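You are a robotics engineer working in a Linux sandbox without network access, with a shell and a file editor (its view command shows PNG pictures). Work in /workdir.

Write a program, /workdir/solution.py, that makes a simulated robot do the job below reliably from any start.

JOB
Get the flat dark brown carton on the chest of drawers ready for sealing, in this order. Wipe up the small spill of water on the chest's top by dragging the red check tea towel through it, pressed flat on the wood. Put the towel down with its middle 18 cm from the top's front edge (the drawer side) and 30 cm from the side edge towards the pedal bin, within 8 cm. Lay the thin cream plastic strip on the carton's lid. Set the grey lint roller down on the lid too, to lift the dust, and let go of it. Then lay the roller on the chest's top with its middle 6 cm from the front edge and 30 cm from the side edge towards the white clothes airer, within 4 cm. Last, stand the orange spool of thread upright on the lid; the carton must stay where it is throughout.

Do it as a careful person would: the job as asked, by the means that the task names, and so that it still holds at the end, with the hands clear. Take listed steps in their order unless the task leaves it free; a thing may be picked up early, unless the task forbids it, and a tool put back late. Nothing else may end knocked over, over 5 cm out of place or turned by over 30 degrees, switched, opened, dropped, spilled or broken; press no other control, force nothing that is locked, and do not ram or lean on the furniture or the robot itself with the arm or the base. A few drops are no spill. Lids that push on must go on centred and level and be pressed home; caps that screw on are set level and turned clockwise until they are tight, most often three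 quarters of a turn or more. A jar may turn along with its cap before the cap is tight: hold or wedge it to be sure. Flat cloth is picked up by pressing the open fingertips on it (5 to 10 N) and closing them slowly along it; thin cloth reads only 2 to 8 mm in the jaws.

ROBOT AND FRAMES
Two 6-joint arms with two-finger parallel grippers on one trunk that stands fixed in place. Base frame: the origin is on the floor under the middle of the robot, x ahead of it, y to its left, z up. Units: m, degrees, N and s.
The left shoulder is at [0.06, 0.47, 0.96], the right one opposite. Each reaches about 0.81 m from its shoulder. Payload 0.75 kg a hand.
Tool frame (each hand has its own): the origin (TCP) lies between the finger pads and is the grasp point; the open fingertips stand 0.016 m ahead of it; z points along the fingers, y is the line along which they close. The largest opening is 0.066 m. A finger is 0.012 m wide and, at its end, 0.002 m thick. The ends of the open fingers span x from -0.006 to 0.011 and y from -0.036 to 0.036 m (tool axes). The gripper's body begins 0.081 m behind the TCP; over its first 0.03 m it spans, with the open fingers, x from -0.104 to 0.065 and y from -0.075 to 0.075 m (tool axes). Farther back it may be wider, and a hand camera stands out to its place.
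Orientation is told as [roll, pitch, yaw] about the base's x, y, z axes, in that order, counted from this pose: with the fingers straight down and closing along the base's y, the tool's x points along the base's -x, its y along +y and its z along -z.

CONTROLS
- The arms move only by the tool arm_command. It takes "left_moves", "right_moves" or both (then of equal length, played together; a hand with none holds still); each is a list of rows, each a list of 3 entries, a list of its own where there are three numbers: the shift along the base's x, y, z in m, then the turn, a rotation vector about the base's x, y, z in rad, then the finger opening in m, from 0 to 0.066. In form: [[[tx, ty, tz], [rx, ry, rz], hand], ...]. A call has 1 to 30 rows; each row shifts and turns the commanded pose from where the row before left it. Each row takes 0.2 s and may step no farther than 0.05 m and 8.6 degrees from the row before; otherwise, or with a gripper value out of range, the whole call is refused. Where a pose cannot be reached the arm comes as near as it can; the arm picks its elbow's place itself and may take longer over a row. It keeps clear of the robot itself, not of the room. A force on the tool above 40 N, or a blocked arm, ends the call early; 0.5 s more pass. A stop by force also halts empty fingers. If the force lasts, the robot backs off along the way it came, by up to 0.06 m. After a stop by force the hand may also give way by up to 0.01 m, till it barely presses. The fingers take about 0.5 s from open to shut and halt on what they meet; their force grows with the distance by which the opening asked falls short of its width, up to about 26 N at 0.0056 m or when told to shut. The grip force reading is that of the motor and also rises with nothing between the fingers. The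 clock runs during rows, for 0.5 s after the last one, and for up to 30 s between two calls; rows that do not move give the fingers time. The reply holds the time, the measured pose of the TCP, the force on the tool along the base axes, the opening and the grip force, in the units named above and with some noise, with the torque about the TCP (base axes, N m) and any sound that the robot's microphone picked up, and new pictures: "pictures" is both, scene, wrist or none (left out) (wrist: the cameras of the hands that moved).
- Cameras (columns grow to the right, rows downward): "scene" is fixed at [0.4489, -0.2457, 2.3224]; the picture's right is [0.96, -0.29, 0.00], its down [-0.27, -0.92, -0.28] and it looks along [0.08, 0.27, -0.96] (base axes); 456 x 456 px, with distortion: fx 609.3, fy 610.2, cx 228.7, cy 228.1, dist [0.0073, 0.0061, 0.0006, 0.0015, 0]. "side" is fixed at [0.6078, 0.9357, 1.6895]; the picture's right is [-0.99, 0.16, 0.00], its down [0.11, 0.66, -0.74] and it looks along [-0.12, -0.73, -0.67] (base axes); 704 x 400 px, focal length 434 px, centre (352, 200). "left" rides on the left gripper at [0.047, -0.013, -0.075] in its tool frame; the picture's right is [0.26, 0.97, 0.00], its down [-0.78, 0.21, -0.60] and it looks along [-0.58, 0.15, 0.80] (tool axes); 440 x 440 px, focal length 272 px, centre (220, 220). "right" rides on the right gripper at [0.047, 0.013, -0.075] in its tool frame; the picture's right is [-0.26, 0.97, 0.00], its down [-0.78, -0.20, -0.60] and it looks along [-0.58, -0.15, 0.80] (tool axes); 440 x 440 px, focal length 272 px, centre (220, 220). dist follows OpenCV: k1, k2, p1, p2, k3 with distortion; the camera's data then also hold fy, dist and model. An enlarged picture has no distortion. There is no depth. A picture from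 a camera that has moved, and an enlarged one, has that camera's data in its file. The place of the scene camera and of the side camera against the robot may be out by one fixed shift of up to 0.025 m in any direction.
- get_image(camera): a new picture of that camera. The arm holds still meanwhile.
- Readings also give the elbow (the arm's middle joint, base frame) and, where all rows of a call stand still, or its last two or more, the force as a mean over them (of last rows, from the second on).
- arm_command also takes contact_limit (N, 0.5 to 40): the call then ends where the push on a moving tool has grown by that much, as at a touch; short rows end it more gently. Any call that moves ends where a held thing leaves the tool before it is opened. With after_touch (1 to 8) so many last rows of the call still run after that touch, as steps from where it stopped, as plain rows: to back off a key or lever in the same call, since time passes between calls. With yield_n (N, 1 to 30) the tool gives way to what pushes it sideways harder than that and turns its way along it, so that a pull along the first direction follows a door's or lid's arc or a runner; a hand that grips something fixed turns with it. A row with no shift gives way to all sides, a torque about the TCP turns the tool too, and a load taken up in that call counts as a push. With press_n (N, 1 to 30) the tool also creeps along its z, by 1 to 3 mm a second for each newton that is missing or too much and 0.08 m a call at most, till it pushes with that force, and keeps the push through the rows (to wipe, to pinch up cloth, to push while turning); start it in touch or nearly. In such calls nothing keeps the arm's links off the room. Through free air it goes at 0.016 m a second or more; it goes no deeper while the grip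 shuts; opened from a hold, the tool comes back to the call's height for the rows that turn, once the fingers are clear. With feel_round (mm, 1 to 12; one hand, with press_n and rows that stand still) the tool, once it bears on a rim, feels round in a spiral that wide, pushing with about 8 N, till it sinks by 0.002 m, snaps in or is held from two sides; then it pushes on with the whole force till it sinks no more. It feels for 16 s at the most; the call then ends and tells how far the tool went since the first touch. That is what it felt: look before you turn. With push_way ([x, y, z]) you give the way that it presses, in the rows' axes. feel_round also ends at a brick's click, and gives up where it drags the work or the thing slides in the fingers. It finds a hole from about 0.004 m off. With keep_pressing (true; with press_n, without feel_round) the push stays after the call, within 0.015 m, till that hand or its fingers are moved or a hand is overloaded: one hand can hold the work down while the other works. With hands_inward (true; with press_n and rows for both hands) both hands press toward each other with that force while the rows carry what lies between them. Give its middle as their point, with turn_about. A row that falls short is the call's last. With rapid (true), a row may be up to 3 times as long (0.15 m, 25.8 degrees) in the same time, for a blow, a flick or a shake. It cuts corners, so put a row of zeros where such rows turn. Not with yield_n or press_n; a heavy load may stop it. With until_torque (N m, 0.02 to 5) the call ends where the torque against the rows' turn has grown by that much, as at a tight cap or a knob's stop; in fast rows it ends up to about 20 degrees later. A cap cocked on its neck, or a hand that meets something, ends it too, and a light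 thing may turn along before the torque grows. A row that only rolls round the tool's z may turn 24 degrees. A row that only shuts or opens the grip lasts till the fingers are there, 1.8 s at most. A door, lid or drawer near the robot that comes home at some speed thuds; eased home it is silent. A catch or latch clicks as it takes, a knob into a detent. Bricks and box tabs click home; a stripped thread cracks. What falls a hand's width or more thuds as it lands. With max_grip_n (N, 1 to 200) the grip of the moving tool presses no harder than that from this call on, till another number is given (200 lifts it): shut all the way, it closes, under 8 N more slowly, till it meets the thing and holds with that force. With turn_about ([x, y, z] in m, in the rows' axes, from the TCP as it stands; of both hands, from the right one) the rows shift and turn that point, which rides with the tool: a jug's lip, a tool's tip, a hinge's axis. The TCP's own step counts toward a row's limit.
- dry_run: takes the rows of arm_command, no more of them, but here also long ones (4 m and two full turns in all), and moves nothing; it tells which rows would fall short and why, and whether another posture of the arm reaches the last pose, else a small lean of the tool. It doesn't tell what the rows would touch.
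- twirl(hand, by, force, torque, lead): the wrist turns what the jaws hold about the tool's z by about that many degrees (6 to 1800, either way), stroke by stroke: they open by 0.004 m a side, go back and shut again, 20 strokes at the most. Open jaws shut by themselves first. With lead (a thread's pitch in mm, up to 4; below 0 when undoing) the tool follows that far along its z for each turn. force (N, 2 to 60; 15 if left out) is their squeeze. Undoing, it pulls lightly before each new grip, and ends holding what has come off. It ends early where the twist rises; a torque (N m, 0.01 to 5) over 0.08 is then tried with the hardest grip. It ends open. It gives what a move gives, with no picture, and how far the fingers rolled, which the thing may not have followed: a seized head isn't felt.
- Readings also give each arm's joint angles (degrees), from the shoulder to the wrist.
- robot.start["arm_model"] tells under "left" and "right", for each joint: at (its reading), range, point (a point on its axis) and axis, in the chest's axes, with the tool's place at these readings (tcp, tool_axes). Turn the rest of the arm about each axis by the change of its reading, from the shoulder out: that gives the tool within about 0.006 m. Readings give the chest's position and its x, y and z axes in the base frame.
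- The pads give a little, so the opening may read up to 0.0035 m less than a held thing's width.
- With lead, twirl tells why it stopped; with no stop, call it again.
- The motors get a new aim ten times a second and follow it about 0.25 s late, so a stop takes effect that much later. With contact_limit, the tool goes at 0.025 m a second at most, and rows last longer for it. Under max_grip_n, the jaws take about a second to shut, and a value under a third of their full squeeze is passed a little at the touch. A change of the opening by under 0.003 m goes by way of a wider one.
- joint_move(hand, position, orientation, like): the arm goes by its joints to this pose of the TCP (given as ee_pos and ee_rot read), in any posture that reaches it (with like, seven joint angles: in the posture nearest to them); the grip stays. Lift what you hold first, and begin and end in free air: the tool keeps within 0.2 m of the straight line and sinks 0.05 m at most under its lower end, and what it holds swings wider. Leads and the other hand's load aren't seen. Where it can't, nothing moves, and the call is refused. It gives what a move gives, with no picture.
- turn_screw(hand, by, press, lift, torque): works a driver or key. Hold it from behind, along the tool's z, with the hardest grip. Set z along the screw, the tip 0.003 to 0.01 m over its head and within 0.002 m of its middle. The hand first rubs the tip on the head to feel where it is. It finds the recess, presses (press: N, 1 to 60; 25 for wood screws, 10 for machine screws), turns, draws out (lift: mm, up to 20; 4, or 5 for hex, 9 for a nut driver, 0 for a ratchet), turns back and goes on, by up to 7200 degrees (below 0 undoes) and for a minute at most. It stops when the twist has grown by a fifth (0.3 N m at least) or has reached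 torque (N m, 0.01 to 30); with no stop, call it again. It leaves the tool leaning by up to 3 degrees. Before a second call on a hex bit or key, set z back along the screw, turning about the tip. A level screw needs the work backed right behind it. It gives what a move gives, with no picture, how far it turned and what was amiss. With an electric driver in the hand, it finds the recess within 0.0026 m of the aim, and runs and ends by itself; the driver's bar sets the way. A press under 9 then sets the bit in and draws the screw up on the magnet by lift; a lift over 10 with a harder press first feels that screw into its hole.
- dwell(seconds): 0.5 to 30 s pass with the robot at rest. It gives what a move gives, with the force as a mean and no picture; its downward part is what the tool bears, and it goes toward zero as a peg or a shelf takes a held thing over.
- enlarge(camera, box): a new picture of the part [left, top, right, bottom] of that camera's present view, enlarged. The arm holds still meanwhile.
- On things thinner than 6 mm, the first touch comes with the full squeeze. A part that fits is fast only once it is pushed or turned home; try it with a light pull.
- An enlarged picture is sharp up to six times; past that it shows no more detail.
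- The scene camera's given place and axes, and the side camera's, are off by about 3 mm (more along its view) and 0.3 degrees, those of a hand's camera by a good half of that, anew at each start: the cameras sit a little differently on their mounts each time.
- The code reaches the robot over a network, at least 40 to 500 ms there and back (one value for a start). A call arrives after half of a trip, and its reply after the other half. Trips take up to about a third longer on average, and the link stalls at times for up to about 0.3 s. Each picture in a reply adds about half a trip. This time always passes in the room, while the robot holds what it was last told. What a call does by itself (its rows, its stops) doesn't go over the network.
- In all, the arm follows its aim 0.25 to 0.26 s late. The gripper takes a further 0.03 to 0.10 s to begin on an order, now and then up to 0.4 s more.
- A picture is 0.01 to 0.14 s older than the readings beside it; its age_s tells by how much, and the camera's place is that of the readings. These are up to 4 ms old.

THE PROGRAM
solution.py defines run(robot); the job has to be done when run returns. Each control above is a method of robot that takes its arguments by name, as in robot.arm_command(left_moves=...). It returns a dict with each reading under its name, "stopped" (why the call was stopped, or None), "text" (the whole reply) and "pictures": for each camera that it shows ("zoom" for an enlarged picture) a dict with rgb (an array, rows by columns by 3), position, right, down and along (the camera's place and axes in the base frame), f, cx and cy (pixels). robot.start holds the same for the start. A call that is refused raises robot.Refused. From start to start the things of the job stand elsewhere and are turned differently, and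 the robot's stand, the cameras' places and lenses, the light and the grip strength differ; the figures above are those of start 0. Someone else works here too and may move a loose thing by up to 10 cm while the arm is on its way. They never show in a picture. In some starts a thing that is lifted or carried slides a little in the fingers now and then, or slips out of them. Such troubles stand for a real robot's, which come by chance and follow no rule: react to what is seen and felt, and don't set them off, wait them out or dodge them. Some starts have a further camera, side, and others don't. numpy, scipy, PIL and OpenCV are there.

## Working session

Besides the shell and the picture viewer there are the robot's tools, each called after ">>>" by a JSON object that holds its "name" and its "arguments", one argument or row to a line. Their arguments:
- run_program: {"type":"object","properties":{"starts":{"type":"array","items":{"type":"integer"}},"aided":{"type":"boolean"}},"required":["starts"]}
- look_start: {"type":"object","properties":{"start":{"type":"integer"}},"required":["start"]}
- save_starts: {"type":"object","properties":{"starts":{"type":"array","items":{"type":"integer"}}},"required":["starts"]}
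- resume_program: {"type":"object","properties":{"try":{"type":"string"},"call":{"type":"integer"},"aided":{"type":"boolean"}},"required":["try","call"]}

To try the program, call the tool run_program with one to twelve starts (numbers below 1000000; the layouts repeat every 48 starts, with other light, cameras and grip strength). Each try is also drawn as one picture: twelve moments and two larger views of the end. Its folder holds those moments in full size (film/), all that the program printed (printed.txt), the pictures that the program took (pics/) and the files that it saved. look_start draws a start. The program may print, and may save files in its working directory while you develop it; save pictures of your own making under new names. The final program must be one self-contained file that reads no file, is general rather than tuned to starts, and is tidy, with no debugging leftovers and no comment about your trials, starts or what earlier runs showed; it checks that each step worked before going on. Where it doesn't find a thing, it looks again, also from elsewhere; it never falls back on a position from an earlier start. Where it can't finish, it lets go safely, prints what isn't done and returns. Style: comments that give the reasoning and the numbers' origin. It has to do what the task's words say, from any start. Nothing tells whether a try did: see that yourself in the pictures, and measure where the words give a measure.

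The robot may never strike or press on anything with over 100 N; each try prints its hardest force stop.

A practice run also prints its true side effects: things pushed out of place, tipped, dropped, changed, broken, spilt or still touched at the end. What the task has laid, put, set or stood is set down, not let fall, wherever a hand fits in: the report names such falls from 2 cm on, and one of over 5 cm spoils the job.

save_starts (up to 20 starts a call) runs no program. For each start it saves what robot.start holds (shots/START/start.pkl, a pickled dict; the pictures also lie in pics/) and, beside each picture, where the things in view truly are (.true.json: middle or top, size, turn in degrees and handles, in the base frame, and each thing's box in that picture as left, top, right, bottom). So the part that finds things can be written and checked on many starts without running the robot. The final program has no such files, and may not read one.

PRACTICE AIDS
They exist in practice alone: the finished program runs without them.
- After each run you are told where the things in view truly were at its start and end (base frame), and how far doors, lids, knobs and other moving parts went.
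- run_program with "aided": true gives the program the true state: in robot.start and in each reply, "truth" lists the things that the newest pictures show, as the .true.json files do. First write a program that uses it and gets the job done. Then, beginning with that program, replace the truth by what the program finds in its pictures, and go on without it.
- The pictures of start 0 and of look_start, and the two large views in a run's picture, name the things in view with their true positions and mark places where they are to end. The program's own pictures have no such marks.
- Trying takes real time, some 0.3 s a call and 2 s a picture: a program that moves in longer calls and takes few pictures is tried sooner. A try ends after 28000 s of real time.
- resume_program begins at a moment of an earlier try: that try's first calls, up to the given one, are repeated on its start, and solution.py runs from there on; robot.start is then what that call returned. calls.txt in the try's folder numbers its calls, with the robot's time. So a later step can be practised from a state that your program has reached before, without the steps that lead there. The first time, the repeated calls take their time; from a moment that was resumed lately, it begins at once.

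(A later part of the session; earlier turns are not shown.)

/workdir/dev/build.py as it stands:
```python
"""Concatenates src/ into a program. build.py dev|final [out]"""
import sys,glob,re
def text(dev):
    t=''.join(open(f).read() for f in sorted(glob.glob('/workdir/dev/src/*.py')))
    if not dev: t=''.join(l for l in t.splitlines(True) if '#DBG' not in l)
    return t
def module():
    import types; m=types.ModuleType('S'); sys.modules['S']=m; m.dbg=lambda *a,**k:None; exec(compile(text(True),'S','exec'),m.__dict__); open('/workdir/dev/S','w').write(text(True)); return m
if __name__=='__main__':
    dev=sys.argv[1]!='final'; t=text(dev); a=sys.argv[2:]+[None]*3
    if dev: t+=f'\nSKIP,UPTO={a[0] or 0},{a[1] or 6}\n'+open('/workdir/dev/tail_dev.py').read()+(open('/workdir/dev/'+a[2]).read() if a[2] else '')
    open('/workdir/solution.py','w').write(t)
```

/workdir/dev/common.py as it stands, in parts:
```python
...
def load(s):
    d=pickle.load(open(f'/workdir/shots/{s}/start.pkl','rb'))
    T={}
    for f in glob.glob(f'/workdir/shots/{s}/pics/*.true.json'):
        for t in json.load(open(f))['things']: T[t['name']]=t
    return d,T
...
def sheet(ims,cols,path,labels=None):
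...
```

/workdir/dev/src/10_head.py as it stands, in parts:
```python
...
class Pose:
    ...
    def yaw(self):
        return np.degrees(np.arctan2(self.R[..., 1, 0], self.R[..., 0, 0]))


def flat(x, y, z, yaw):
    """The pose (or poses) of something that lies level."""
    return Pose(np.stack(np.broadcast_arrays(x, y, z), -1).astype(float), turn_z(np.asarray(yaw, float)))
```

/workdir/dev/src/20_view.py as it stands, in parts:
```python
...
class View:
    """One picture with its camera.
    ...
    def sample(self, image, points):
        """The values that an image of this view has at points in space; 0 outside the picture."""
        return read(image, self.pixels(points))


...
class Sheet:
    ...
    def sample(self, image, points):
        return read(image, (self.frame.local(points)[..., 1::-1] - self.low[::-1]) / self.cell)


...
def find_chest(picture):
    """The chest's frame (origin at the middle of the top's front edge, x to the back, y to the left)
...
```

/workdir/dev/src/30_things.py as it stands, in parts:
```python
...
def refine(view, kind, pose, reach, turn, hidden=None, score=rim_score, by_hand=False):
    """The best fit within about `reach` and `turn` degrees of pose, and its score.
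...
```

View /workdir/v/a.png

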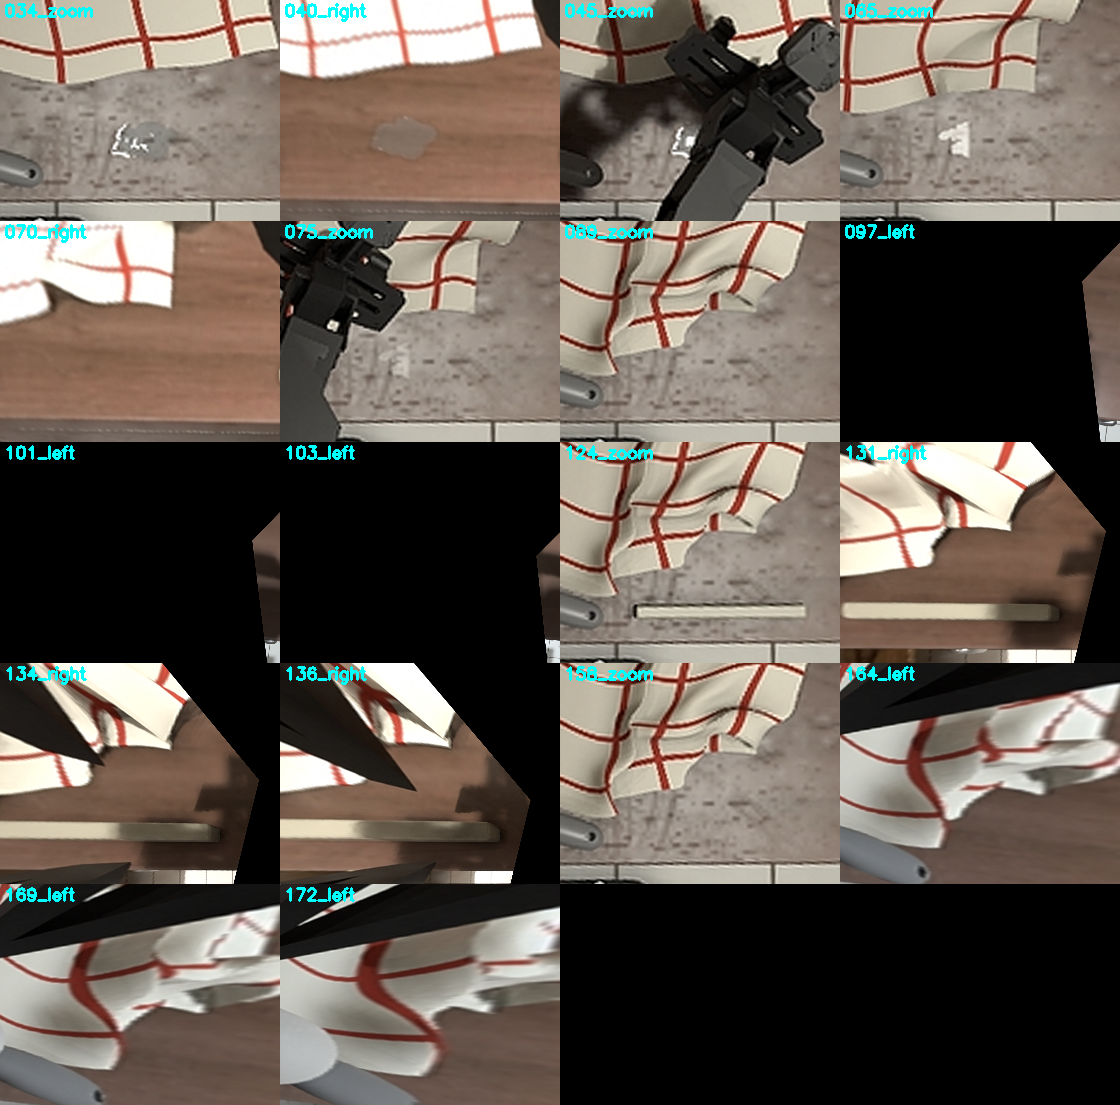

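View /workdir/v/seq_a.png

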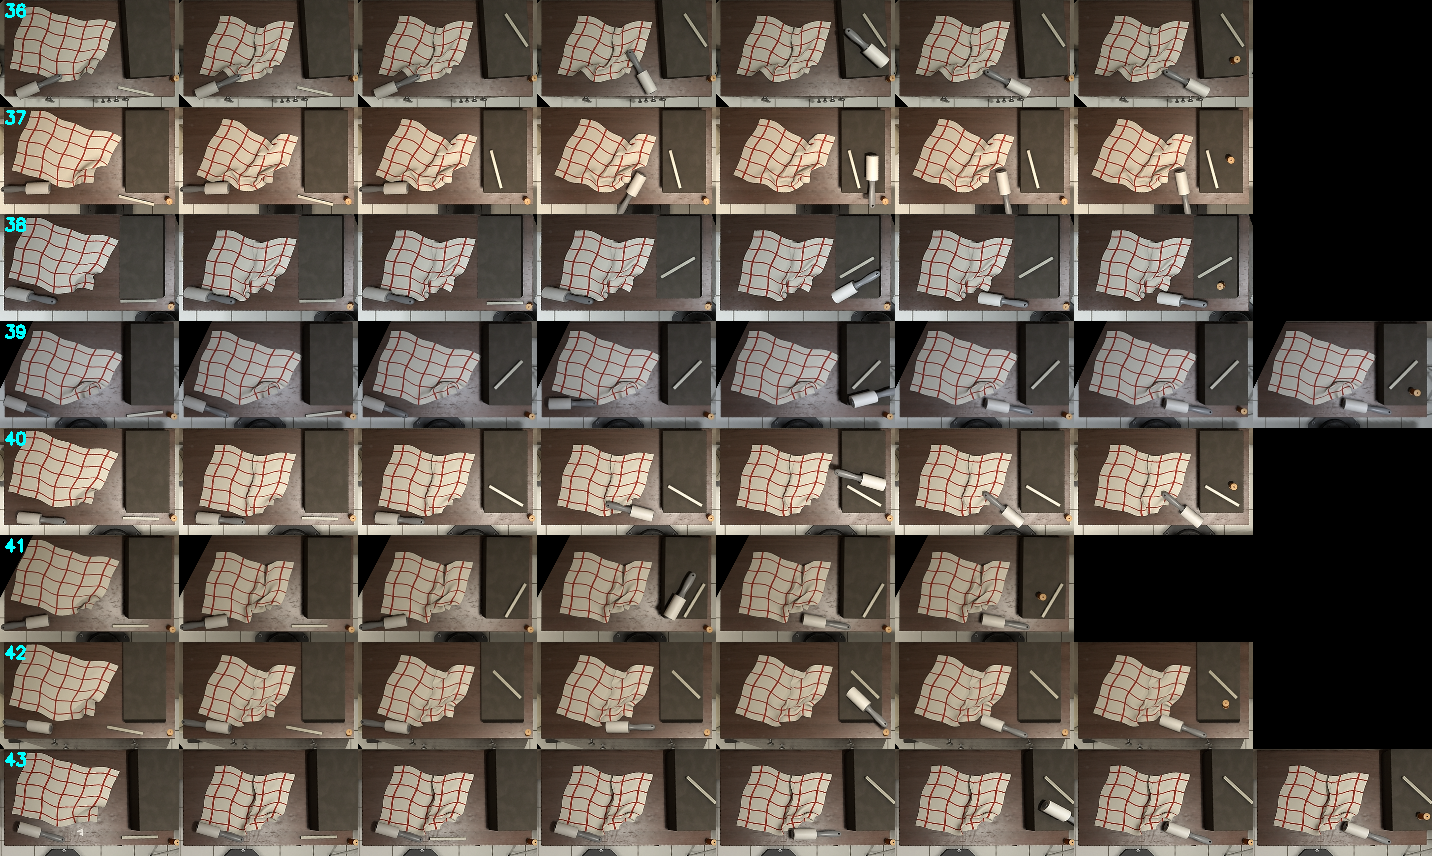

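View /workdir/v/seq_b.png

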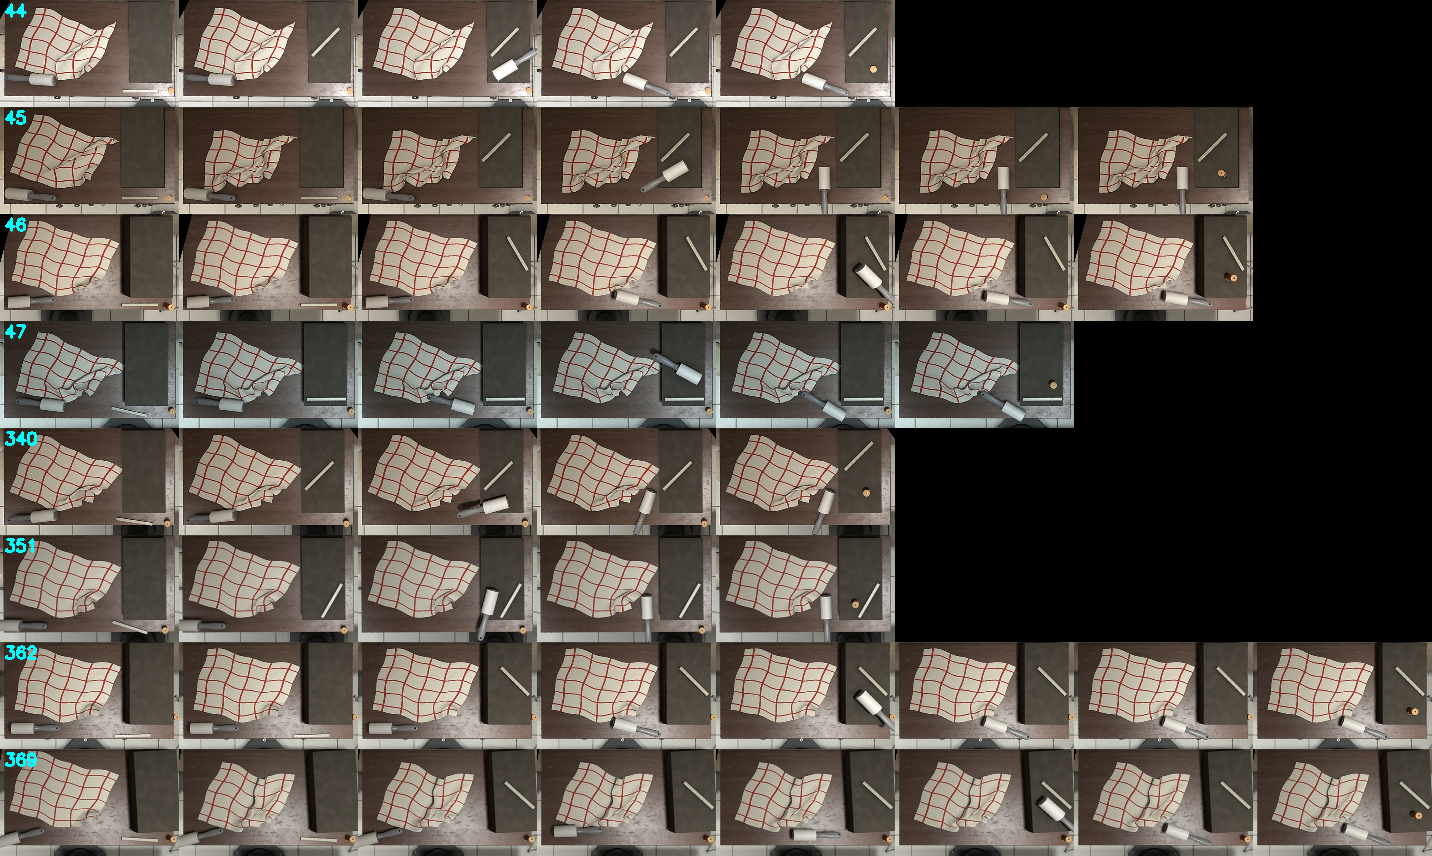

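```bash
cd /workdir/dev; cp ../solution.py bak/final_i.py; cp -r src bak/src_i; python build.py dev; cat lg.sh; cat tail_dev.py | head -70
```

```text
#!/bin/bash
# brief log of a run
grep -v -e "   mv " -e "  sight" -e " done " /workdir/runs/$1/log.txt | sed -e 's/survey towel.*| strip/sv strip/' -e 's/ real[0-9]*$//' | awk '$3=="find"{next} {print}' | cut -c1-${2:-170}
# ---- development only
import pickle, time, traceback
class Rec:
    log=[]; T={}; n=0; t0=time.time(); clock=0
    def __init__(s,r): s.r=r; s.start=r.start; s.Refused=r.Refused; s.note('start',{},r.start)
    def note(s,name,kw,r):
        for t in r.get('truth',[]): Rec.T[t['name']]=t
        Rec.clock=r.get('clock',Rec.clock)
        if r.get('pictures'): Rec.log.append((name,Rec.n,dict(Rec.T),r)); Rec.last=r['pictures']
    def __getattr__(s,name):
        def f(**kw):
            r=getattr(s.r,name)(**kw); Rec.n+=1; s.note(name,kw,r); return r
        return f
NAMES={'strip':'plastic strip','roller':'lint roller','spool':'thread spool','carton':'brown carton'}
ST={}
def say(*a):
    with open('log.txt','a') as f: print(f'{Rec.n:3d} {Rec.clock:5.1f}',*a,file=f)
def mm(v): return '['+' '.join(f'{x*1000:.0f}' for x in v)+']'
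def tshift():
    c=Rec.T.get('chest of drawers top'); return ST['room'].chest.p-(np.array(c['top'])-[0.223,0,0]) if c else None
def terr(kind,pose):
    t=Rec.T.get(NAMES[kind.name])
    if t is None or pose is None or 'room' not in ST or tshift() is None: return ''
    a=(pose.yaw-t['yaw']+90)%180-90
    return f"err{mm(pose.p-tshift()-t['centre'])}"+(f' {a:.0f}deg' if kind is not SPOOL else '')+f" tilt{t['tilt']}"
def tuv(name):
    t=Rec.T.get(name); c=Rec.T.get('chest of drawers top')
    return '' if not t or not c else mm(np.array(t['centre'])-np.array(c['top'])+[0.223,0,0])+f"y{t.get('yaw','')} t{t.get('tilt','')}"
def inhand(arm):
    k=ST.get('kind')
    if k is None or tshift() is None or NAMES[k.name] not in Rec.T: return ''
    t=Rec.T[NAMES[k.name]]; d=arm.pose.local(np.array(t['centre'])+tshift())
    c=Rec.T.get('brown carton'); cm=np.linalg.norm(np.array(c['centre'])-ST.setdefault('c0',np.array(c['centre']))) if c else 0
    return (f"IN{mm(d)}t{t['tilt']}y{t['yaw']:.0f}" if np.linalg.norm(d)<0.15 else '')+(f' CARTON{cm*1000:.0f}' if cm>0.0015 else '')
def dbg(tag,*a):
    if tag=='move':
        arm,goal,n,opt=a; r=arm.reply; h=arm.side
        e='' if goal is None else f"e{mm(arm.pose.p-goal.p)} {Rotation.from_matrix(arm.pose.R@goal.R.T).magnitude()*57.3:.1f}d"
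        say('    mv',h[0],n,mm(ST['room'].chest.local(arm.pose.p)) if 'room' in ST else '',e,'F',np.round(r[h+'_wrist_force']).astype(int).tolist(),'g',r[h+'_finger_gap'],f'r{Posture(h,arm.reading).reach:.3f}',opt.get('press_n',''),opt.get('contact_limit',''),inhand(arm),('STOP '+r['stopped']) if r['stopped'] else '')
    elif tag=='find':
        e,k,p,s,sh=a; ST['room']=e.room; say('  find',k.name,f'{s:.2f}/{sh:.2f}',terr(k,p))
    elif tag=='survey':
        e=a[0]; ST['room']=e.room; say('survey towel',mm(e.towel_middle()),'true',tuv('red check tea towel'),'carton',terr(BOX,e.room.carton),tuv('brown carton'),*[f'| {k} {tuv(NAMES[k])}' for k in('strip','roller','spool')],f'real{time.time()-Rec.t0:.0f}')
        Rec.log.append(('survey',Rec.n,dict(Rec.T),dict(chest=(e.room.chest.p,e.room.chest.R),move=e.move.p,white=e.white)))
    elif tag=='sight': arm,x,m=a; say('  sight',arm.side,np.degrees(x[:3]).round(1),mm(x[3:]),f'{m:.2f}'); Rec.log.append(('sight',Rec.n,dict(Rec.T),dict(side=arm.side,errors=arm.errors,reply=arm.reply,shift=tshift())))
    elif tag=='calibrated': say('  cal',(a[0].errors*[1,.6,.6,3,2,2.5,15,15,4]).round(1).tolist(),'shift',mm(tshift()) if tshift() is not None else '')
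    elif tag=='plan':
        j,k,p,d=a; ST['kind']=k; r=j.room; h=r.things[k]@p.grip; g=p.target@p.grip
        say('plan',k.name,p.side,'' if d else 'RELAY',f"c{p.cost:.0f} g{p.gap*1000:.0f} x{p.grip.p[0]*1000:.0f} t{np.degrees(np.arccos(min(-h.R[2,2],1))):.0f} l{abs(np.degrees(np.arcsin(h.R[2,1]))):.0f} r{Posture(p.side,h).reach:.2f}/{Posture(p.side,g).reach:.2f} >{mm(r.chest.local(p.target.p))} y{p.target.yaw:.0f}")
    elif tag=='hover':
        j,arm,k,old,new,d=a; s,b,dd=ST['close']; new=new or old; say('  hover',k.name,f'{d*1000:.0f}',f'{s:.2f}',f'({b-s:+.2f}@{dd*1000:.0f})' if b>s+0.03 else '','moved',mm(new.p-old.p),terr(k,new))
        Rec.log.append(('hover',Rec.n,dict(Rec.T),dict(kind=k.name,side=arm.side,errors=arm.errors,reply=dict(arm.reply,pictures=Rec.last),old=(old.p,old.R),shift=tshift(),dist=d)))
    elif tag in('at','down'): j,arm,k,h=a; say(' ',tag,'off(tool)',mm(h.local(arm.pose.p)),tuv(NAMES[k.name]))
    elif tag=='closed': j,arm,k=a; say('  closed',arm.gap,tuv(NAMES[k.name]))
    elif tag=='steps': return a[0][SKIP:UPTO]
    elif tag=='station':
        j,arm=a
        if TRACE: j.eyes.overview(); say('  station',tuv('red check tea towel'),'roller',tuv('lint roller'),'strip',tuv('plastic strip'))
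    elif tag=='over':
        j,arm,l=a; arm.look(); say('  over',inhand(arm),'held',mm(l.held.p))
        Rec.log.append(('over',Rec.n,dict(Rec.T),dict(kind=l.kind.name,side=arm.side,errors=arm.errors,reply=dict(arm.reply,pictures=Rec.last),held=(l.held.p,l.held.R),shift=tshift())))
    elif tag=='close': ST['close']=a
    elif tag=='pinch': say('  pinch',a[0].gap)
    elif tag=='lost': say('  LOST',a[0].reply['stopped'])
    elif tag=='drag': j,side,st=a; say('drag',side,*[f"{mm(j.room.chest.local(s.p)[:2])}y{heading(s.R[:,1])-90:.0f}t{np.degrees(np.arccos(min(-s.R[2,2],1))):.0f}r{Posture(side,s).reach:.2f}" for s in st])
    else: say(tag,*a)
TRACE=UPTO<=2
_run=run
def run(robot):
    try: _run(Rec(robot))
```

>>> {"name": "run_program", "arguments": {
  "starts": [41],
  "aided": true
}}

```text
start 41: the program ran to its end; ended at 278 s after 200 calls; force stops 0; side effects: none; picture: runs/038_start41/film.png
truly, at the start (base frame, m): red check tea towel middle [0.632, 0.302, 0.951]; chest of drawers top top [0.573, 0.2, 0.95], turned -90.0 degrees; plastic strip middle [0.377, 0.009, 0.956], turned 91.0 degrees; brown carton middle [0.6, -0.06, 0.987], turned 180.0 degrees; lint roller middle [0.389, 0.497, 0.976], turned -81.0 degrees; thread spool middle [0.368, -0.174, 0.971], turned -19.0 degrees; top chest drawer middle [0.506, 0.2, 0.81], slid to 0.0 (shut 0.0, open 0.343)
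truly, at the end (base frame, m): red check tea towel middle [0.55, 0.297, 0.955]; chest of drawers top top [0.573, 0.2, 0.95], turned -90.0 degrees; plastic strip middle [0.504, -0.088, 1.031], turned 149.0 degrees; brown carton middle [0.6, -0.06, 0.987], turned -180.0 degrees; lint roller middle [0.392, 0.1, 0.976], turned 79.0 degrees; thread spool middle [0.456, -0.12, 1.046], turned 0.0 degrees
truly, parts that move: top chest drawer slides from 0 (shut) to 343 (open) mm: 0 at the start, 0 to 0 on the way, 0 at the end; second chest drawer slides from 0 (shut) to 343 (open) mm: 0 at the start, 0 to 0 on the way, 0 at the end
All done.
```

```bash
cd /workdir/runs; python - <<'EOF'
def rd(d):
    L=[l.split() for l in open(d+'/calls.txt') if l[0].isdigit()]
    t=0;out=[]
    for l in L:
        out.append(f"{l[0]}{l[3][0]}:{float(l[1])-t:.1f}"); t=float(l[1])
    return out
print(' '.join(rd('037_start41')[76:]));print();print(' '.join(rd('038_start41')[76:]))
EOF
head -3 037_start41/calls.txt; grep -E "mv|plan|closed" 038_start41/log.txt | awk '$1>=78 && $1<=172' | cut -c1-150 | grep -E "plan|closed|IN" | head -60
```

```text
77e:0.7 78e:0.4 79a:6.0 80a:1.9 81g:0.2 82a:1.8 83a:1.3 84a:0.9 85g:0.2 86a:1.4 87g:0.2 88a:1.2 89a:1.0 90a:0.9 91a:1.7 92a:0.9 93a:1.3 94a:1.7 95a:2.3 96a:1.4 97a:1.0 98a:0.9 99a:1.9 100a:1.3 101a:1.5 102a:1.5 103a:1.3 104a:2.5 105e:0.2 106e:0.5 107e:0.6 108e:0.5 109a:7.9 110a:1.7 111g:0.2 112a:1.5 113a:1.3 114g:0.2 115a:1.5 116a:0.9 117a:0.9 118g:0.2 119a:1.3 120a:0.9 121a:0.9 122a:1.2 123a:1.7 124a:1.3 125a:1.5 126a:4.3 127a:1.3 128a:0.9 129a:0.9 130a:0.9 131a:2.2 132a:1.3 133a:1.3 134a:1.7 135a:3.1 136e:0.2 137e:0.5 138e:0.5 139e:0.5 140a:3.2 141a:1.1 142g:0.2 143a:1.5 144a:1.3 145g:0.2 146a:1.6 147g:0.2 148a:1.4 149a:1.8 150a:1.0 151a:1.3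 152a:0.9 153a:2.9 154a:2.1 155a:0.8 156a:1.1 157a:1.0 158a:0.8 159a:2.2 160a:1.1 161a:2.2 162a:1.6 163a:2.0 164a:3.1 165e:0.2 166e:0.5 167e:0.6 168e:0.4 169a:3.8 170a:1.9 171g:0.2 172a:1.7 173a:1.3 174g:0.2 175a:1.4 176a:0.9 177g:0.2 178a:1.2 179a:2.9 180a:0.9 181a:1.3 182a:1.7 183a:2.4 184a:1.1 185a:0.9 186a:1.1 187a:0.9 188a:1.9 189a:1.3 190a:1.5 191a:1.7 192a:1.1 193a:3.1 194e:0.2 195e:0.6 196e:0.5 197e:0.4

77e:0.5 78e:0.5 79a:5.4 80a:1.9 81g:0.2 82a:1.4 83a:1.3 84g:0.2 85a:1.4 86g:0.2 87a:1.3 88a:0.9 89a:0.9 90a:1.9 91a:0.9 92a:1.3 93a:1.7 94a:2.3 95g:0.2 96a:1.5 97a:1.3 98a:0.9 99a:0.9 100a:1.9 101a:1.3 102a:1.5 103a:1.5 104a:1.3 105a:2.5 106e:0.2 107e:0.6 108e:0.5 109e:0.5 110a:7.9 111a:1.7 112g:0.2 113a:1.5 114a:1.3 115g:0.2 116a:1.5 117a:0.9 118g:0.2 119a:1.3 120a:2.4 121a:0.9 122a:1.3 123a:1.7 124a:4.3 125g:0.2 126a:1.6 127a:1.1 128a:0.9 129a:0.9 130a:1.9 131a:1.2 132a:1.4 133a:1.5 134a:1.1 135a:3.0 136e:0.2 137e:0.4 138e:0.6 139e:0.5 140a:2.9 141a:1.1 142g:0.2 143a:1.5 144a:1.3 145g:0.2 146a:1.4 147g:0.2 148a:1.3 149a:2.0 150a:0.9 151a:1.4 152a:0.9 153a:2.7 154g:0.1 155a:2.2 156a:0.9 157a:1.1 158a:0.9 159a:0.9 160a:6.3 161a:1.1 162a:1.5 163a:1.7 164a:1.9 165a:3.1 166e:0.3 167e:0.5 168e:0.5 169e:0.4 170a:3.0 171a:1.6 172g:0.1 173a:2.4 174a:1.3 175g:0.2 176a:1.4 177g:0.2 178a:1.3 179a:0.9 180a:2.4 181a:0.9 182a:1.7 183a:1.6 184a:1.5 185g:0.2 186a:1.2 187a:0.9 188a:1.1 189a:0.9 190a:0.9 191a:6.3 192a:1.3 193a:1.5 194a:1.5 195a:1.2 196a:2.7 197e:0.2 198e:0.5 199e:0.5 200e:0.4
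1 2.8 s arm_command
2 5.7 s arm_command
3 5.9 s get_image
 78 109.3 plan strip left  c16 g42 x73 t45 l4 r0.43/0.56 >[160 -286 81] y150
 82 119.9     mv l 3 [33 -61 69] e[-3 1 -4] 0.8d F [-10, 7, -2] g 0.0423 r0.429   IN[-48 -1 136]t0y91 
 83 121.2     mv l 3 [36 -82 51] e[1 1 -1] 0.3d F [-11, 8, -1] g 0.0423 r0.431   IN[-45 -5 109]t0y91 
 85 122.8     mv l 3 [33 -103 34] e[-1 -0 0] 0.3d F [-8, 8, 1] g 0.0423 r0.431   IN[-42 -4 82]t0y91 
 87 124.3     mv l 2 [34 -113 23] e[1 3 2] 0.4d F [-10, 12, 3] g 0.0422 r0.432   IN[-43 -6 67]t0y91 
 88 125.2     mv l 1 [36 -116 23] e[3 -1 2] 0.3d F [-10, 10, 1] g 0.0424 r0.437   IN[-40 -8 65]t0y91 
 89 126.1     mv l 1 [35 -118 23] e[2 -2 2] 0.3d F [3, 0, 7] g 0.0425 r0.436   IN[-39 -7 64]t0y91 
 90 128.0     mv l 5 [36 -119 22]  F [-2, 4, 3] g 0.013 r0.436   IN[-39 -6 62]t4y91 
 91 128.9     mv l 1 [35 -119 22]  F [-2, 3, 4] g 0.013 r0.435   IN[-39 -6 62]t4y91 
 91 128.9   closed 0.013 [29 -191 6]y91.0 t4
 92 130.2     mv l 3 [29 -115 30] e[-4 1 -25] 3.1d F [1, -1, -9] g 0.013 r0.444   IN[-41 -6 62]t7y90 
 93 131.9     mv l 5 [36 -119 132] e[3 -3 -2] 0.4d F [2, -1, -9] g 0.013 r0.489   IN[-42 -5 61]t4y91 
 94 134.2     mv l 8 [86 -232 153] e[-4 1 17] 2.8d F [-11, 22, -10] g 0.013 r0.568   IN[-33 -6 61]t3y149 
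 96 135.9     mv l 3 [97 -250 121] e[-3 -0 0] 0.6d F [-10, 15, -5] g 0.013 r0.573   IN[-33 -5 61]t5y150 
 97 137.2     mv l 2 [102 -252 104] e[2 -2 -1] 0.7d F [3, -7, 6] g 0.013 r0.567   IN[-33 -5 61]t5y149 
 98 138.1     mv l 1 [102 -250 103] e[2 -0 -2] 0.4d F [1, -1, 1] g 0.013 r0.567   IN[-33 -6 61]t4y149 
 99 139.0     mv l 1 [102 -250 97] e[1 -0 1] 0.5d F [10, -19, 12] g 0.013 r0.565   IN[-35 -5 58]t3y149 
100 140.9     mv l 4 [100 -251 97]  F [8, -17, 9] g 0.0213 r0.563   IN[-36 -3 59]t0y149 
101 142.2     mv l 3 [100 -248 103] e[-0 3 -6] 1.0d F [-9, 15, -7] g 0.0212 r0.567   IN[-34 -6 64]t0y149 
102 143.7     mv l 4 [100 -250 115] e[0 1 5] 0.4d F [-9, 17, -6] g 0.0421 r0.570   IN[-23 -2 72]t0y149 
103 145.2     mv l 4 [70 -233 135] e[5 -7 -18] 1.3d F [14, -23, 6] g 0.0421 r0.557   IN[-36 -0 109]t0y149 
109 149.0 plan roller left  c20 g65 x61 t38 l16 r0.39/0.55 >[175 -226 101] y150
111 160.4     mv l 5 [39 183 92] e[2 -1 -6] 1.7d F [12, -11, 3] g 0.0657 r0.438   IN[-50 1 122]t0y-81 
113 162.1     mv l 3 [41 188 85] e[-1 1 -0] 0.3d F [12, -11, 2] g 0.0657 r0.430   IN[-54 3 112]t0y-81 
114 163.4     mv l 3 [44 205 61] e[-2 -1 -1] 0.2d F [13, -10, 1] g 0.0657 r0.410   IN[-55 2 82]t0y-81 
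116 165.1     mv l 3 [49 221 45] e[-1 1 5] 1.2d F [8, -5, 3] g 0.0657 r0.398   IN[-53 4 59]t0y-81 
117 166.0     mv l 1 [49 222 44] e[-1 1 3] 1.1d F [-3, 3, 3] g 0.0657 r0.398   IN[-53 4 57]t0y-81 
119 167.5     mv l 2 [52 230 29] e[0 -1 3] 0.3d F [1, -1, 6] g 0.0657 r0.392   IN[-55 5 41]t0y-81 
120 169.9     mv l 5 [53 231 27]  F [-2, 0, 5] g 0.0505 r0.391   IN[-55 5 39]t1y-81 
121 170.8     mv l 1 [53 231 27]  F [-2, 0, 4] g 0.0505 r0.391   IN[-55 5 39]t1y-81 
121 170.8   closed 0.0505 [40 297 26]y-81.0 t1
122 172.1     mv l 3 [51 231 47] e[-1 -0 -14] 2.7d F [2, 1, -10] g 0.0505 r0.404   IN[-55 5 40]t3y-81 
123 173.8     mv l 4 [57 229 141] e[4 -3 -2] 0.3d F [2, -2, -9] g 0.0505 r0.456   IN[-55 4 40]t1y-81 
124 178.1     mv l 18 [106 -170 148] e[-2 7 4] 3.2d F [-16, 17, -12] g 0.0505 r0.556   IN[-45 -3 45]t6y150 
126 179.9     mv l 3 [121 -196 131] e[-1 -2 3] 0.6d F [-13, 16, -9] g 0.0505 r0.568   IN[-46 -4 45]t4y149 
127 181.0     mv l 2 [123 -197 107] e[1 -3 -5] 0.6d F [12, -14, 7] g 0.0505 r0.560   IN[-47 -3 43]t3y149 
128 181.9     mv l 1 [123 -197 105] e[0 -3 -7] 0.4d F [17, -22, 10] g 0.0505 r0.558   IN[-48 -4 40]t2y150 
129 182.8     mv l 1 [121 -194 105] e[-1 0 2] 0.5d F [16, -21, 9] g 0.0505 r0.553   IN[-48 -3 41]t2y151 
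130 184.7     mv l 4 [121 -192 105]  F [5, -6, -1] g 0.0586 r0.552   IN[-49 -4 40]t0y150 
131 185.9     mv l 3 [121 -191 116] e[-0 1 -0] 0.2d F [-10, 9, -8] g 0.0591 r0.557   IN[-43 -2 50]t0y150 
132 187.3     mv l 3 [122 -192 124] e[1 1 5] 0.5d F [-12, 13, -8] g 0.0639 r0.560   IN[-37 1 56]t0y150 
133 188.8     mv l 4 [101 -168 154] e[3 -5 -12] 0.5d F [16, -19, 6] g 0.0639 r0.551   IN[-44 -1 98]t0y150 
134 189.9     mv l 2 [85 -148 185] e[0 0 -2] 0.8d F [1, -2, -7] g 0.0639 r0.551   IN[-47 -2 138]t0y150 
139 192.9 plan roller left  c8 g65 x60 t46 l8 r0.53/0.45 >[50 -95 25] y80
141 198.6     mv l 2 [70 -155 162] e[2 0 -2] 0.4d F [-10, 13, -6] g 0.0639 r0.506   IN[-44 -4 133]t0y150 
143 200.3     mv l 3 [82 -162 155] e[1 -1 1] 0.6d F [-11, 14, -7] g 0.0639 r0.512   IN[-39 -4 118]t0y150 
144 201.6     mv l 3 [99 -173 130] e[-0 2 -3] 0.7d F [-10, 15, -5] g 0.0639 r0.519   IN[-44 -7 86]t0y150 
146 203.2     mv l 3 [114 -186 115] e[0 0 1] 0.2d F [-12, 14, -4] g 0.0639 r0.526   IN[-40 -5 62]t0y150 
148 204.7     mv l 2 [124 -196 102] e[-1 -1 0] 0.3d F [-12, 16, -4] g 0.0639 r0.533   IN[-41 -3 43]t0y150 
149 206.7     mv l 5 [125 -196 103]  F [-13, 17, -1] g 0.0497 r0.534   IN[-39 -5 43]t0y150 
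150 207.6     mv l 1 [125 -196 103]  F [-12, 16, 0] g 0.0497 r0.534   IN[-39 -5 43]t0y150 
150 207.6   closed 0.0497 [172 -230 101]y150.0 t0
151 209.0     mv l 3 [125 -195 132] e[1 -1 -5] 0.3d F [-12, 18, -10] g 0.0497 r0.548   IN[-39 -4 43]t1y150 
152 209.9     mv l 1 [124 -195 138] e[1 -2 -3] 0.4d F [-11, 17, -10] g 0.0497 r0.551   IN[-40 -5 43]t1y151 
153 212.6     mv l 10 [69 -41 136] e[9 -4 -5] 2.7d F [18, -9, 2] g 0.0497 r0.513   IN[-44 -4 47]t3y80 
155 214.9     mv l 7 [52 -33 55] e[-8 5 4] 0.7d F [17, -8, -1] g 0.0487 r0.455   IN[-44 -5 47]t2y79 
156 215.8     mv l 1 [57 -35 61] e[-3 3 10] 1.2d F [-11, 6, -3] g 0.0487 r0.460   IN[-44 -5 47]t3y80 
157 216.9     mv l 2 [63 -38 41] e[3 -0 6] 1.1d F [3, 1, 4] g 0.0487 r0.458   IN[-44 -5 47]t3y80 
158 217.8     mv l 1 [60 -38 36] e[-0 -0 1] 0.4d F [2, 0, 4] g 0.0487 r0.456   IN[-44 -5 47]t3y80 
159 218.7     mv l 1 [59 -39 26] e[-1 -1 0] 0.4d F [2, 0, 6] g 0.0487 r0.453   IN[-44 -5 47]t3y80 
```

```bash
cd /workdir/dev; cat > v_41.py <<'EOF'
from common import *; import sys,build
S=build.module()
def pic(f):
    j=json.load(open(f[:-3]+'json')); j={k:(np.array(v) if isinstance(v,list) else v) for k,v in j.items()}
    j['rgb']=np.array(Image.open(f).convert('RGB')); return j
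d='../runs/037_start41'
chest,move=S.find_chest(pic(d+'/pics/004_scene.png'))
p=S.flat(chest.p[0]+0.25,chest.p[1]-0.26,S.TOP+0.0375,0)
for n in (35,66,92,128,163,195,227):
    v=S.View(pic(f'{d}/pics/{n:03d}_zoom.png'),move); q,s=S.refine(v,S.BOX,p,0.015,2); print(n,(q.p*1000).round(1),q.yaw.round(2),round(s,2))
ims=[pic(f'{d}/pics/{n}.png')['rgb'] for n in ('131_zoom','164_zoom','169_left','173_left','175_left','198_zoom')]
sheet(ims,3,'/workdir/v/a.png',['131','164','169','173','175','198'])
EOF
python v_41.py
```

```text
35 [596.8 -37.3 987.5] -0.63 0.8
66 [596.8 -37.3 987.5] -0.42 0.8
92 [596.8 -37.3 987.5] -0.42 0.81
128 [597.5 -35.1 987.5] -0.84 0.81
163 [597.5 -34.3 987.5] -0.84 0.78
195 [598.3 -35.1 987.5] -0.84 0.81
227 [598.3 -35.1 987.5] -0.84 0.8
```

View /workdir/v/a.png

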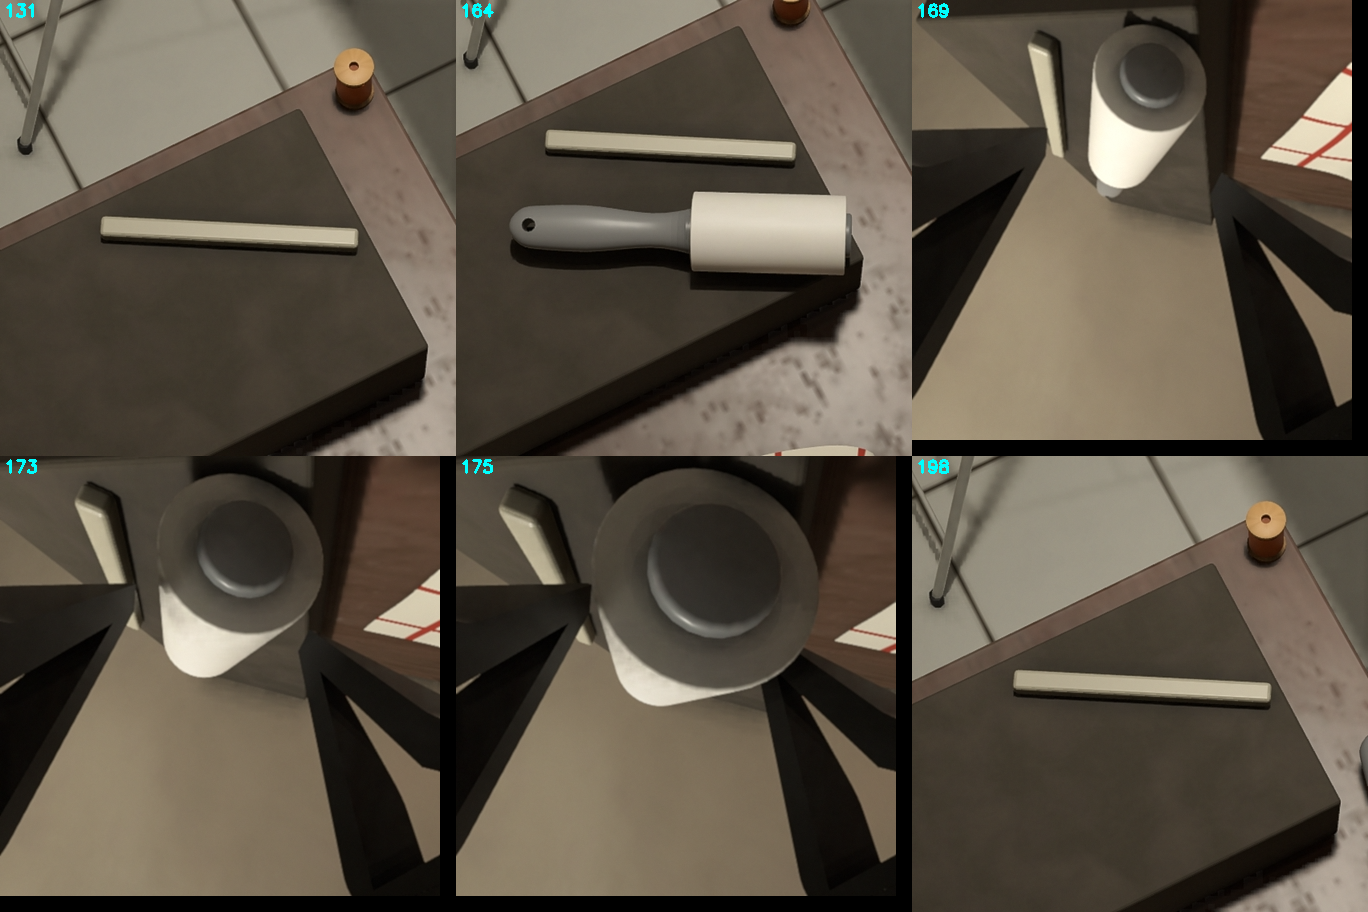

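```bash
cd /workdir; cat > solution.py <<'EOF'
def run(robot):
    s = robot.start
    print(s.get("stopped"), s["left_ee_pos"], s["left_wrist_force"], s["left_finger_gap"])
EOF
```

```text
(no output)
```

>>> {"name": "resume_program", "arguments": {
  "try": "037_start41",
  "call": 98
}}

```text
start 41: the program ran to its end; ended at 141 s after 0 calls; force stops 0; side effects: dowel is still touched; picture: runs/039_start41/film.png
truly, at the start (base frame, m): red check tea towel middle [0.632, 0.302, 0.951]; chest of drawers top top [0.573, 0.2, 0.95], turned -90.0 degrees; plastic strip middle [0.377, 0.009, 0.956], turned 91.0 degrees; brown carton middle [0.6, -0.06, 0.987], turned 180.0 degrees; lint roller middle [0.389, 0.497, 0.976], turned -81.0 degrees; thread spool middle [0.368, -0.174, 0.971], turned -19.0 degrees; top chest drawer middle [0.506, 0.2, 0.81], slid to 0.0 (shut 0.0, open 0.343)
truly, at the end (base frame, m): red check tea towel middle [0.548, 0.295, 0.956]; chest of drawers top top [0.573, 0.2, 0.95], turned -90.0 degrees; plastic strip middle [0.503, -0.091, 1.032], turned 149.0 degrees; brown carton middle [0.6, -0.06, 0.987], turned -180.0 degrees; lint roller middle [0.389, 0.497, 0.976], turned -81.0 degrees; thread spool middle [0.368, -0.174, 0.971], turned -19.0 degrees; top chest drawer middle [0.506, 0.2, 0.81], slid to 0.0 (shut 0.0, open 0.343)
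truly, parts that move: top chest drawer slides from 0 (shut) to 343 (open) mm: 0 at the start, 0 to 0 on the way, 0 at the end; second chest drawer slides from 0 (shut) to 343 (open) mm: 0 at the start, 0 to 0 on the way, 0 at the end
None [0.4378, -0.0586, 1.0497] [10.4, -21.8, 12.4] 0.013
```

>>> {"name": "resume_program", "arguments": {
  "try": "037_start41",
  "call": 102
}}

```text
start 41: the program ran to its end; ended at 147 s after 0 calls; force stops 0; side effects: none; picture: runs/040_start41/film.png
truly, at the start (base frame, m): red check tea towel middle [0.632, 0.302, 0.951]; chest of drawers top top [0.573, 0.2, 0.95], turned -90.0 degrees; plastic strip middle [0.377, 0.009, 0.956], turned 91.0 degrees; brown carton middle [0.6, -0.06, 0.987], turned 180.0 degrees; lint roller middle [0.389, 0.497, 0.976], turned -81.0 degrees; thread spool middle [0.368, -0.174, 0.971], turned -19.0 degrees; top chest drawer middle [0.506, 0.2, 0.81], slid to 0.0 (shut 0.0, open 0.343)
truly, at the end (base frame, m): red check tea towel middle [0.548, 0.295, 0.956]; chest of drawers top top [0.573, 0.2, 0.95], turned -90.0 degrees; plastic strip middle [0.504, -0.089, 1.031], turned 149.0 degrees; brown carton middle [0.601, -0.058, 0.987], turned 180.0 degrees; lint roller middle [0.389, 0.497, 0.976], turned -81.0 degrees; thread spool middle [0.368, -0.174, 0.971], turned -19.0 degrees; top chest drawer middle [0.506, 0.2, 0.81], slid to 0.0 (shut 0.0, open 0.343)
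truly, parts that move: top chest drawer slides from 0 (shut) to 343 (open) mm: 0 at the start, 0 to 0 on the way, 0 at the end
None [0.4069, -0.0413, 1.0904] [12.3, -23.0, 5.4] 0.0424
```

>>> {"name": "resume_program", "arguments": {
  "try": "037_start41",
  "call": 133
}}

```text
start 41: the program ran to its end; ended at 191 s after 0 calls; force stops 1, the hardest at 40 N; side effects: none; picture: runs/041_start41/film.png
truly, at the start (base frame, m): red check tea towel middle [0.632, 0.302, 0.951]; chest of drawers top top [0.573, 0.2, 0.95], turned -90.0 degrees; plastic strip middle [0.377, 0.009, 0.956], turned 91.0 degrees; brown carton middle [0.6, -0.06, 0.987], turned 180.0 degrees; lint roller middle [0.389, 0.497, 0.976], turned -81.0 degrees; thread spool middle [0.368, -0.174, 0.971], turned -19.0 degrees; top chest drawer middle [0.506, 0.2, 0.81], slid to 0.0 (shut 0.0, open 0.343)
truly, at the end (base frame, m): red check tea towel middle [0.548, 0.295, 0.956]; chest of drawers top top [0.573, 0.2, 0.95], turned -90.0 degrees; plastic strip middle [0.504, -0.088, 1.031], turned 149.0 degrees; brown carton middle [0.601, -0.057, 0.987], turned 179.0 degrees; lint roller middle [0.526, -0.026, 1.051], turned 151.0 degrees; thread spool middle [0.368, -0.174, 0.971], turned -19.0 degrees; top chest drawer middle [0.506, 0.2, 0.81], slid to 0.0 (shut 0.0, open 0.343)
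truly, parts that move: top chest drawer slides from 0 (shut) to 343 (open) mm: 0 at the start, 0 to 0 on the way, 0 at the end; second chest drawer slides from 0 (shut) to 343 (open) mm: 0 at the start, 0 to 0 on the way, 0 at the end
None [0.4628, 0.0044, 1.0712] [-10.0, 10.7, -7.6] 0.0638
```

>>> {"name": "resume_program", "arguments": {
  "try": "037_start41",
  "call": 130
}}

```text
start 41: the program ran to its end; ended at 186 s after 0 calls; force stops 1, the hardest at 40 N; side effects: lint roller is still touched; picture: runs/042_start41/film.png
truly, at the start (base frame, m): red check tea towel middle [0.632, 0.302, 0.951]; chest of drawers top top [0.573, 0.2, 0.95], turned -90.0 degrees; plastic strip middle [0.377, 0.009, 0.956], turned 91.0 degrees; brown carton middle [0.6, -0.06, 0.987], turned 180.0 degrees; lint roller middle [0.389, 0.497, 0.976], turned -81.0 degrees; thread spool middle [0.368, -0.174, 0.971], turned -19.0 degrees; top chest drawer middle [0.506, 0.2, 0.81], slid to 0.0 (shut 0.0, open 0.343)
truly, at the end (base frame, m): red check tea towel middle [0.548, 0.295, 0.956]; chest of drawers top top [0.573, 0.2, 0.95], turned -90.0 degrees; plastic strip middle [0.504, -0.089, 1.031], turned 149.0 degrees; brown carton middle [0.601, -0.058, 0.987], turned 180.0 degrees; lint roller middle [0.526, -0.027, 1.051], turned 150.0 degrees; thread spool middle [0.368, -0.174, 0.971], turned -19.0 degrees; top chest drawer middle [0.506, 0.2, 0.81], slid to 0.0 (shut 0.0, open 0.343)
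truly, parts that move: top chest drawer slides from 0 (shut) to 343 (open) mm: 0 at the start, 0 to 0 on the way, 0 at the end; second chest drawer slides from 0 (shut) to 343 (open) mm: 0 at the start, 0 to 0 on the way, 0 at the end
None [0.4637, 0.0028, 1.0531] [17.2, -20.2, 8.6] 0.0506
```

>>> {"name": "resume_program", "arguments": {
  "try": "037_start41",
  "call": 122
}}

```text
start 41: the program ran to its end; ended at 173 s after 0 calls; force stops 1, the hardest at 40 N; side effects: none; picture: runs/043_start41/film.png
truly, at the start (base frame, m): red check tea towel middle [0.632, 0.302, 0.951]; chest of drawers top top [0.573, 0.2, 0.95], turned -90.0 degrees; plastic strip middle [0.377, 0.009, 0.956], turned 91.0 degrees; brown carton middle [0.6, -0.06, 0.987], turned 180.0 degrees; lint roller middle [0.389, 0.497, 0.976], turned -81.0 degrees; thread spool middle [0.368, -0.174, 0.971], turned -19.0 degrees; top chest drawer middle [0.506, 0.2, 0.81], slid to 0.0 (shut 0.0, open 0.343)
truly, at the end (base frame, m): red check tea towel middle [0.548, 0.295, 0.956]; chest of drawers top top [0.573, 0.2, 0.95], turned -90.0 degrees; plastic strip middle [0.504, -0.089, 1.031], turned 149.0 degrees; brown carton middle [0.601, -0.058, 0.987], turned 180.0 degrees; lint roller middle [0.389, 0.497, 0.976], turned -81.0 degrees; thread spool middle [0.368, -0.174, 0.971], turned -19.0 degrees; top chest drawer middle [0.506, 0.2, 0.81], slid to 0.0 (shut 0.0, open 0.343); second chest drawer middle [0.505, 0.2, 0.604], slid to 0.0 (shut 0.0, open 0.343)
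truly, parts that move: top chest drawer slides from 0 (shut) to 343 (open) mm: 0 at the start, 0 to 0 on the way, 0 at the end; second chest drawer slides from 0 (shut) to 343 (open) mm: 0 at the start, 0 to 0 on the way, 0 at the end
stopped in row 2 (left hand): the force on the tool passed its limit at 40 N (the readings are from after the stop); the commanded pose is now the measured one [0.4042, 0.4244, 0.9814] [0.8, -2.3, 2.6] 0.057
```

```bash
cd /workdir/dev; python - <<'EOF'
from common import *
d='../runs/037_start41/pics/'
ims=[np.array(Image.open(d+n+'.png').convert('RGB'))[:440,:440] for n in ('129_zoom','138_left','142_left')]
ims.append(np.array(Image.open(sorted(glob.glob('../runs/043_start41/film/*.png'))[-1]).convert('RGB').resize((440,440))))
sheet(ims,4,'/workdir/v/a.png')
EOF
cp bak/final_i.py ../solution.py
```

```text
(no output)
```

View /workdir/v/a.png

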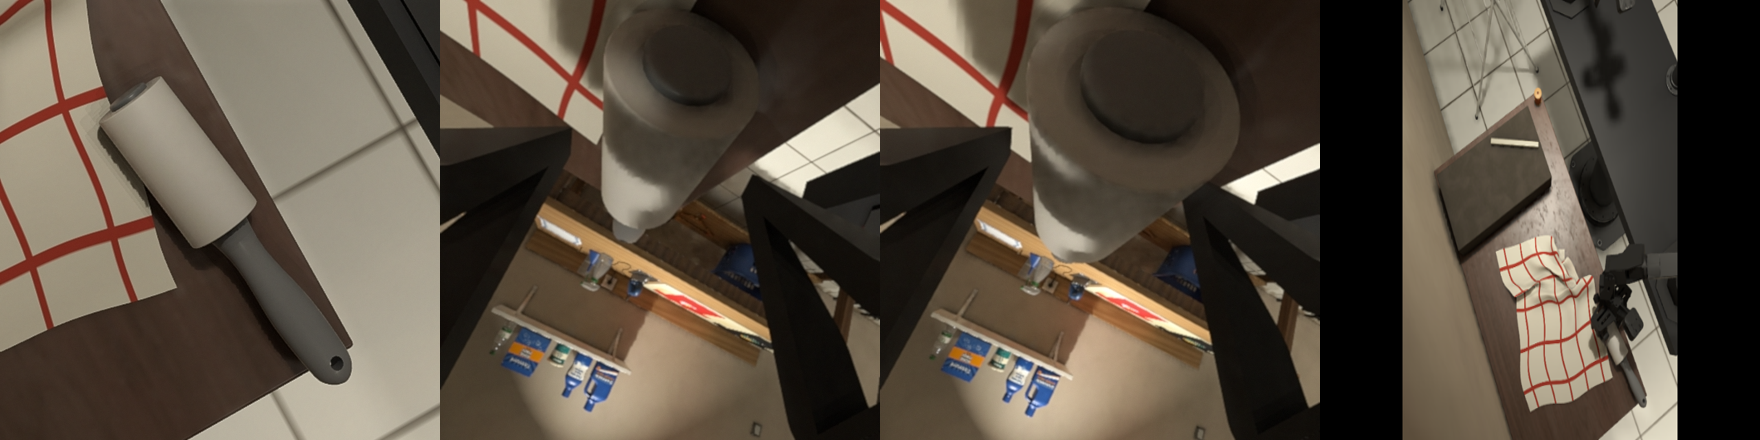

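```bash
cd /workdir/dev; python build.py final; cmp ../solution.py bak/final_i.py && echo same; python -c "
import random; random.seed(5)
L=random.sample(range(48),48); print([48*random.randrange(20,20000)+l for l in L])"
```

```text
same
[470919, 34864, 569062, 653564, 262025, 230145, 415873, 103421, 522927, 474915, 949546, 922855, 6263, 938382, 532463, 104808, 488454, 559890, 482388, 757104, 497651, 291583, 757837, 744200, 277973, 90588, 403899, 36914, 563476, 636830, 29395, 864545, 659740, 576937, 592938, 910886, 15261, 713204, 74485, 285550, 310053, 188203, 388016, 727946, 542632, 807033, 558994, 826235]
```

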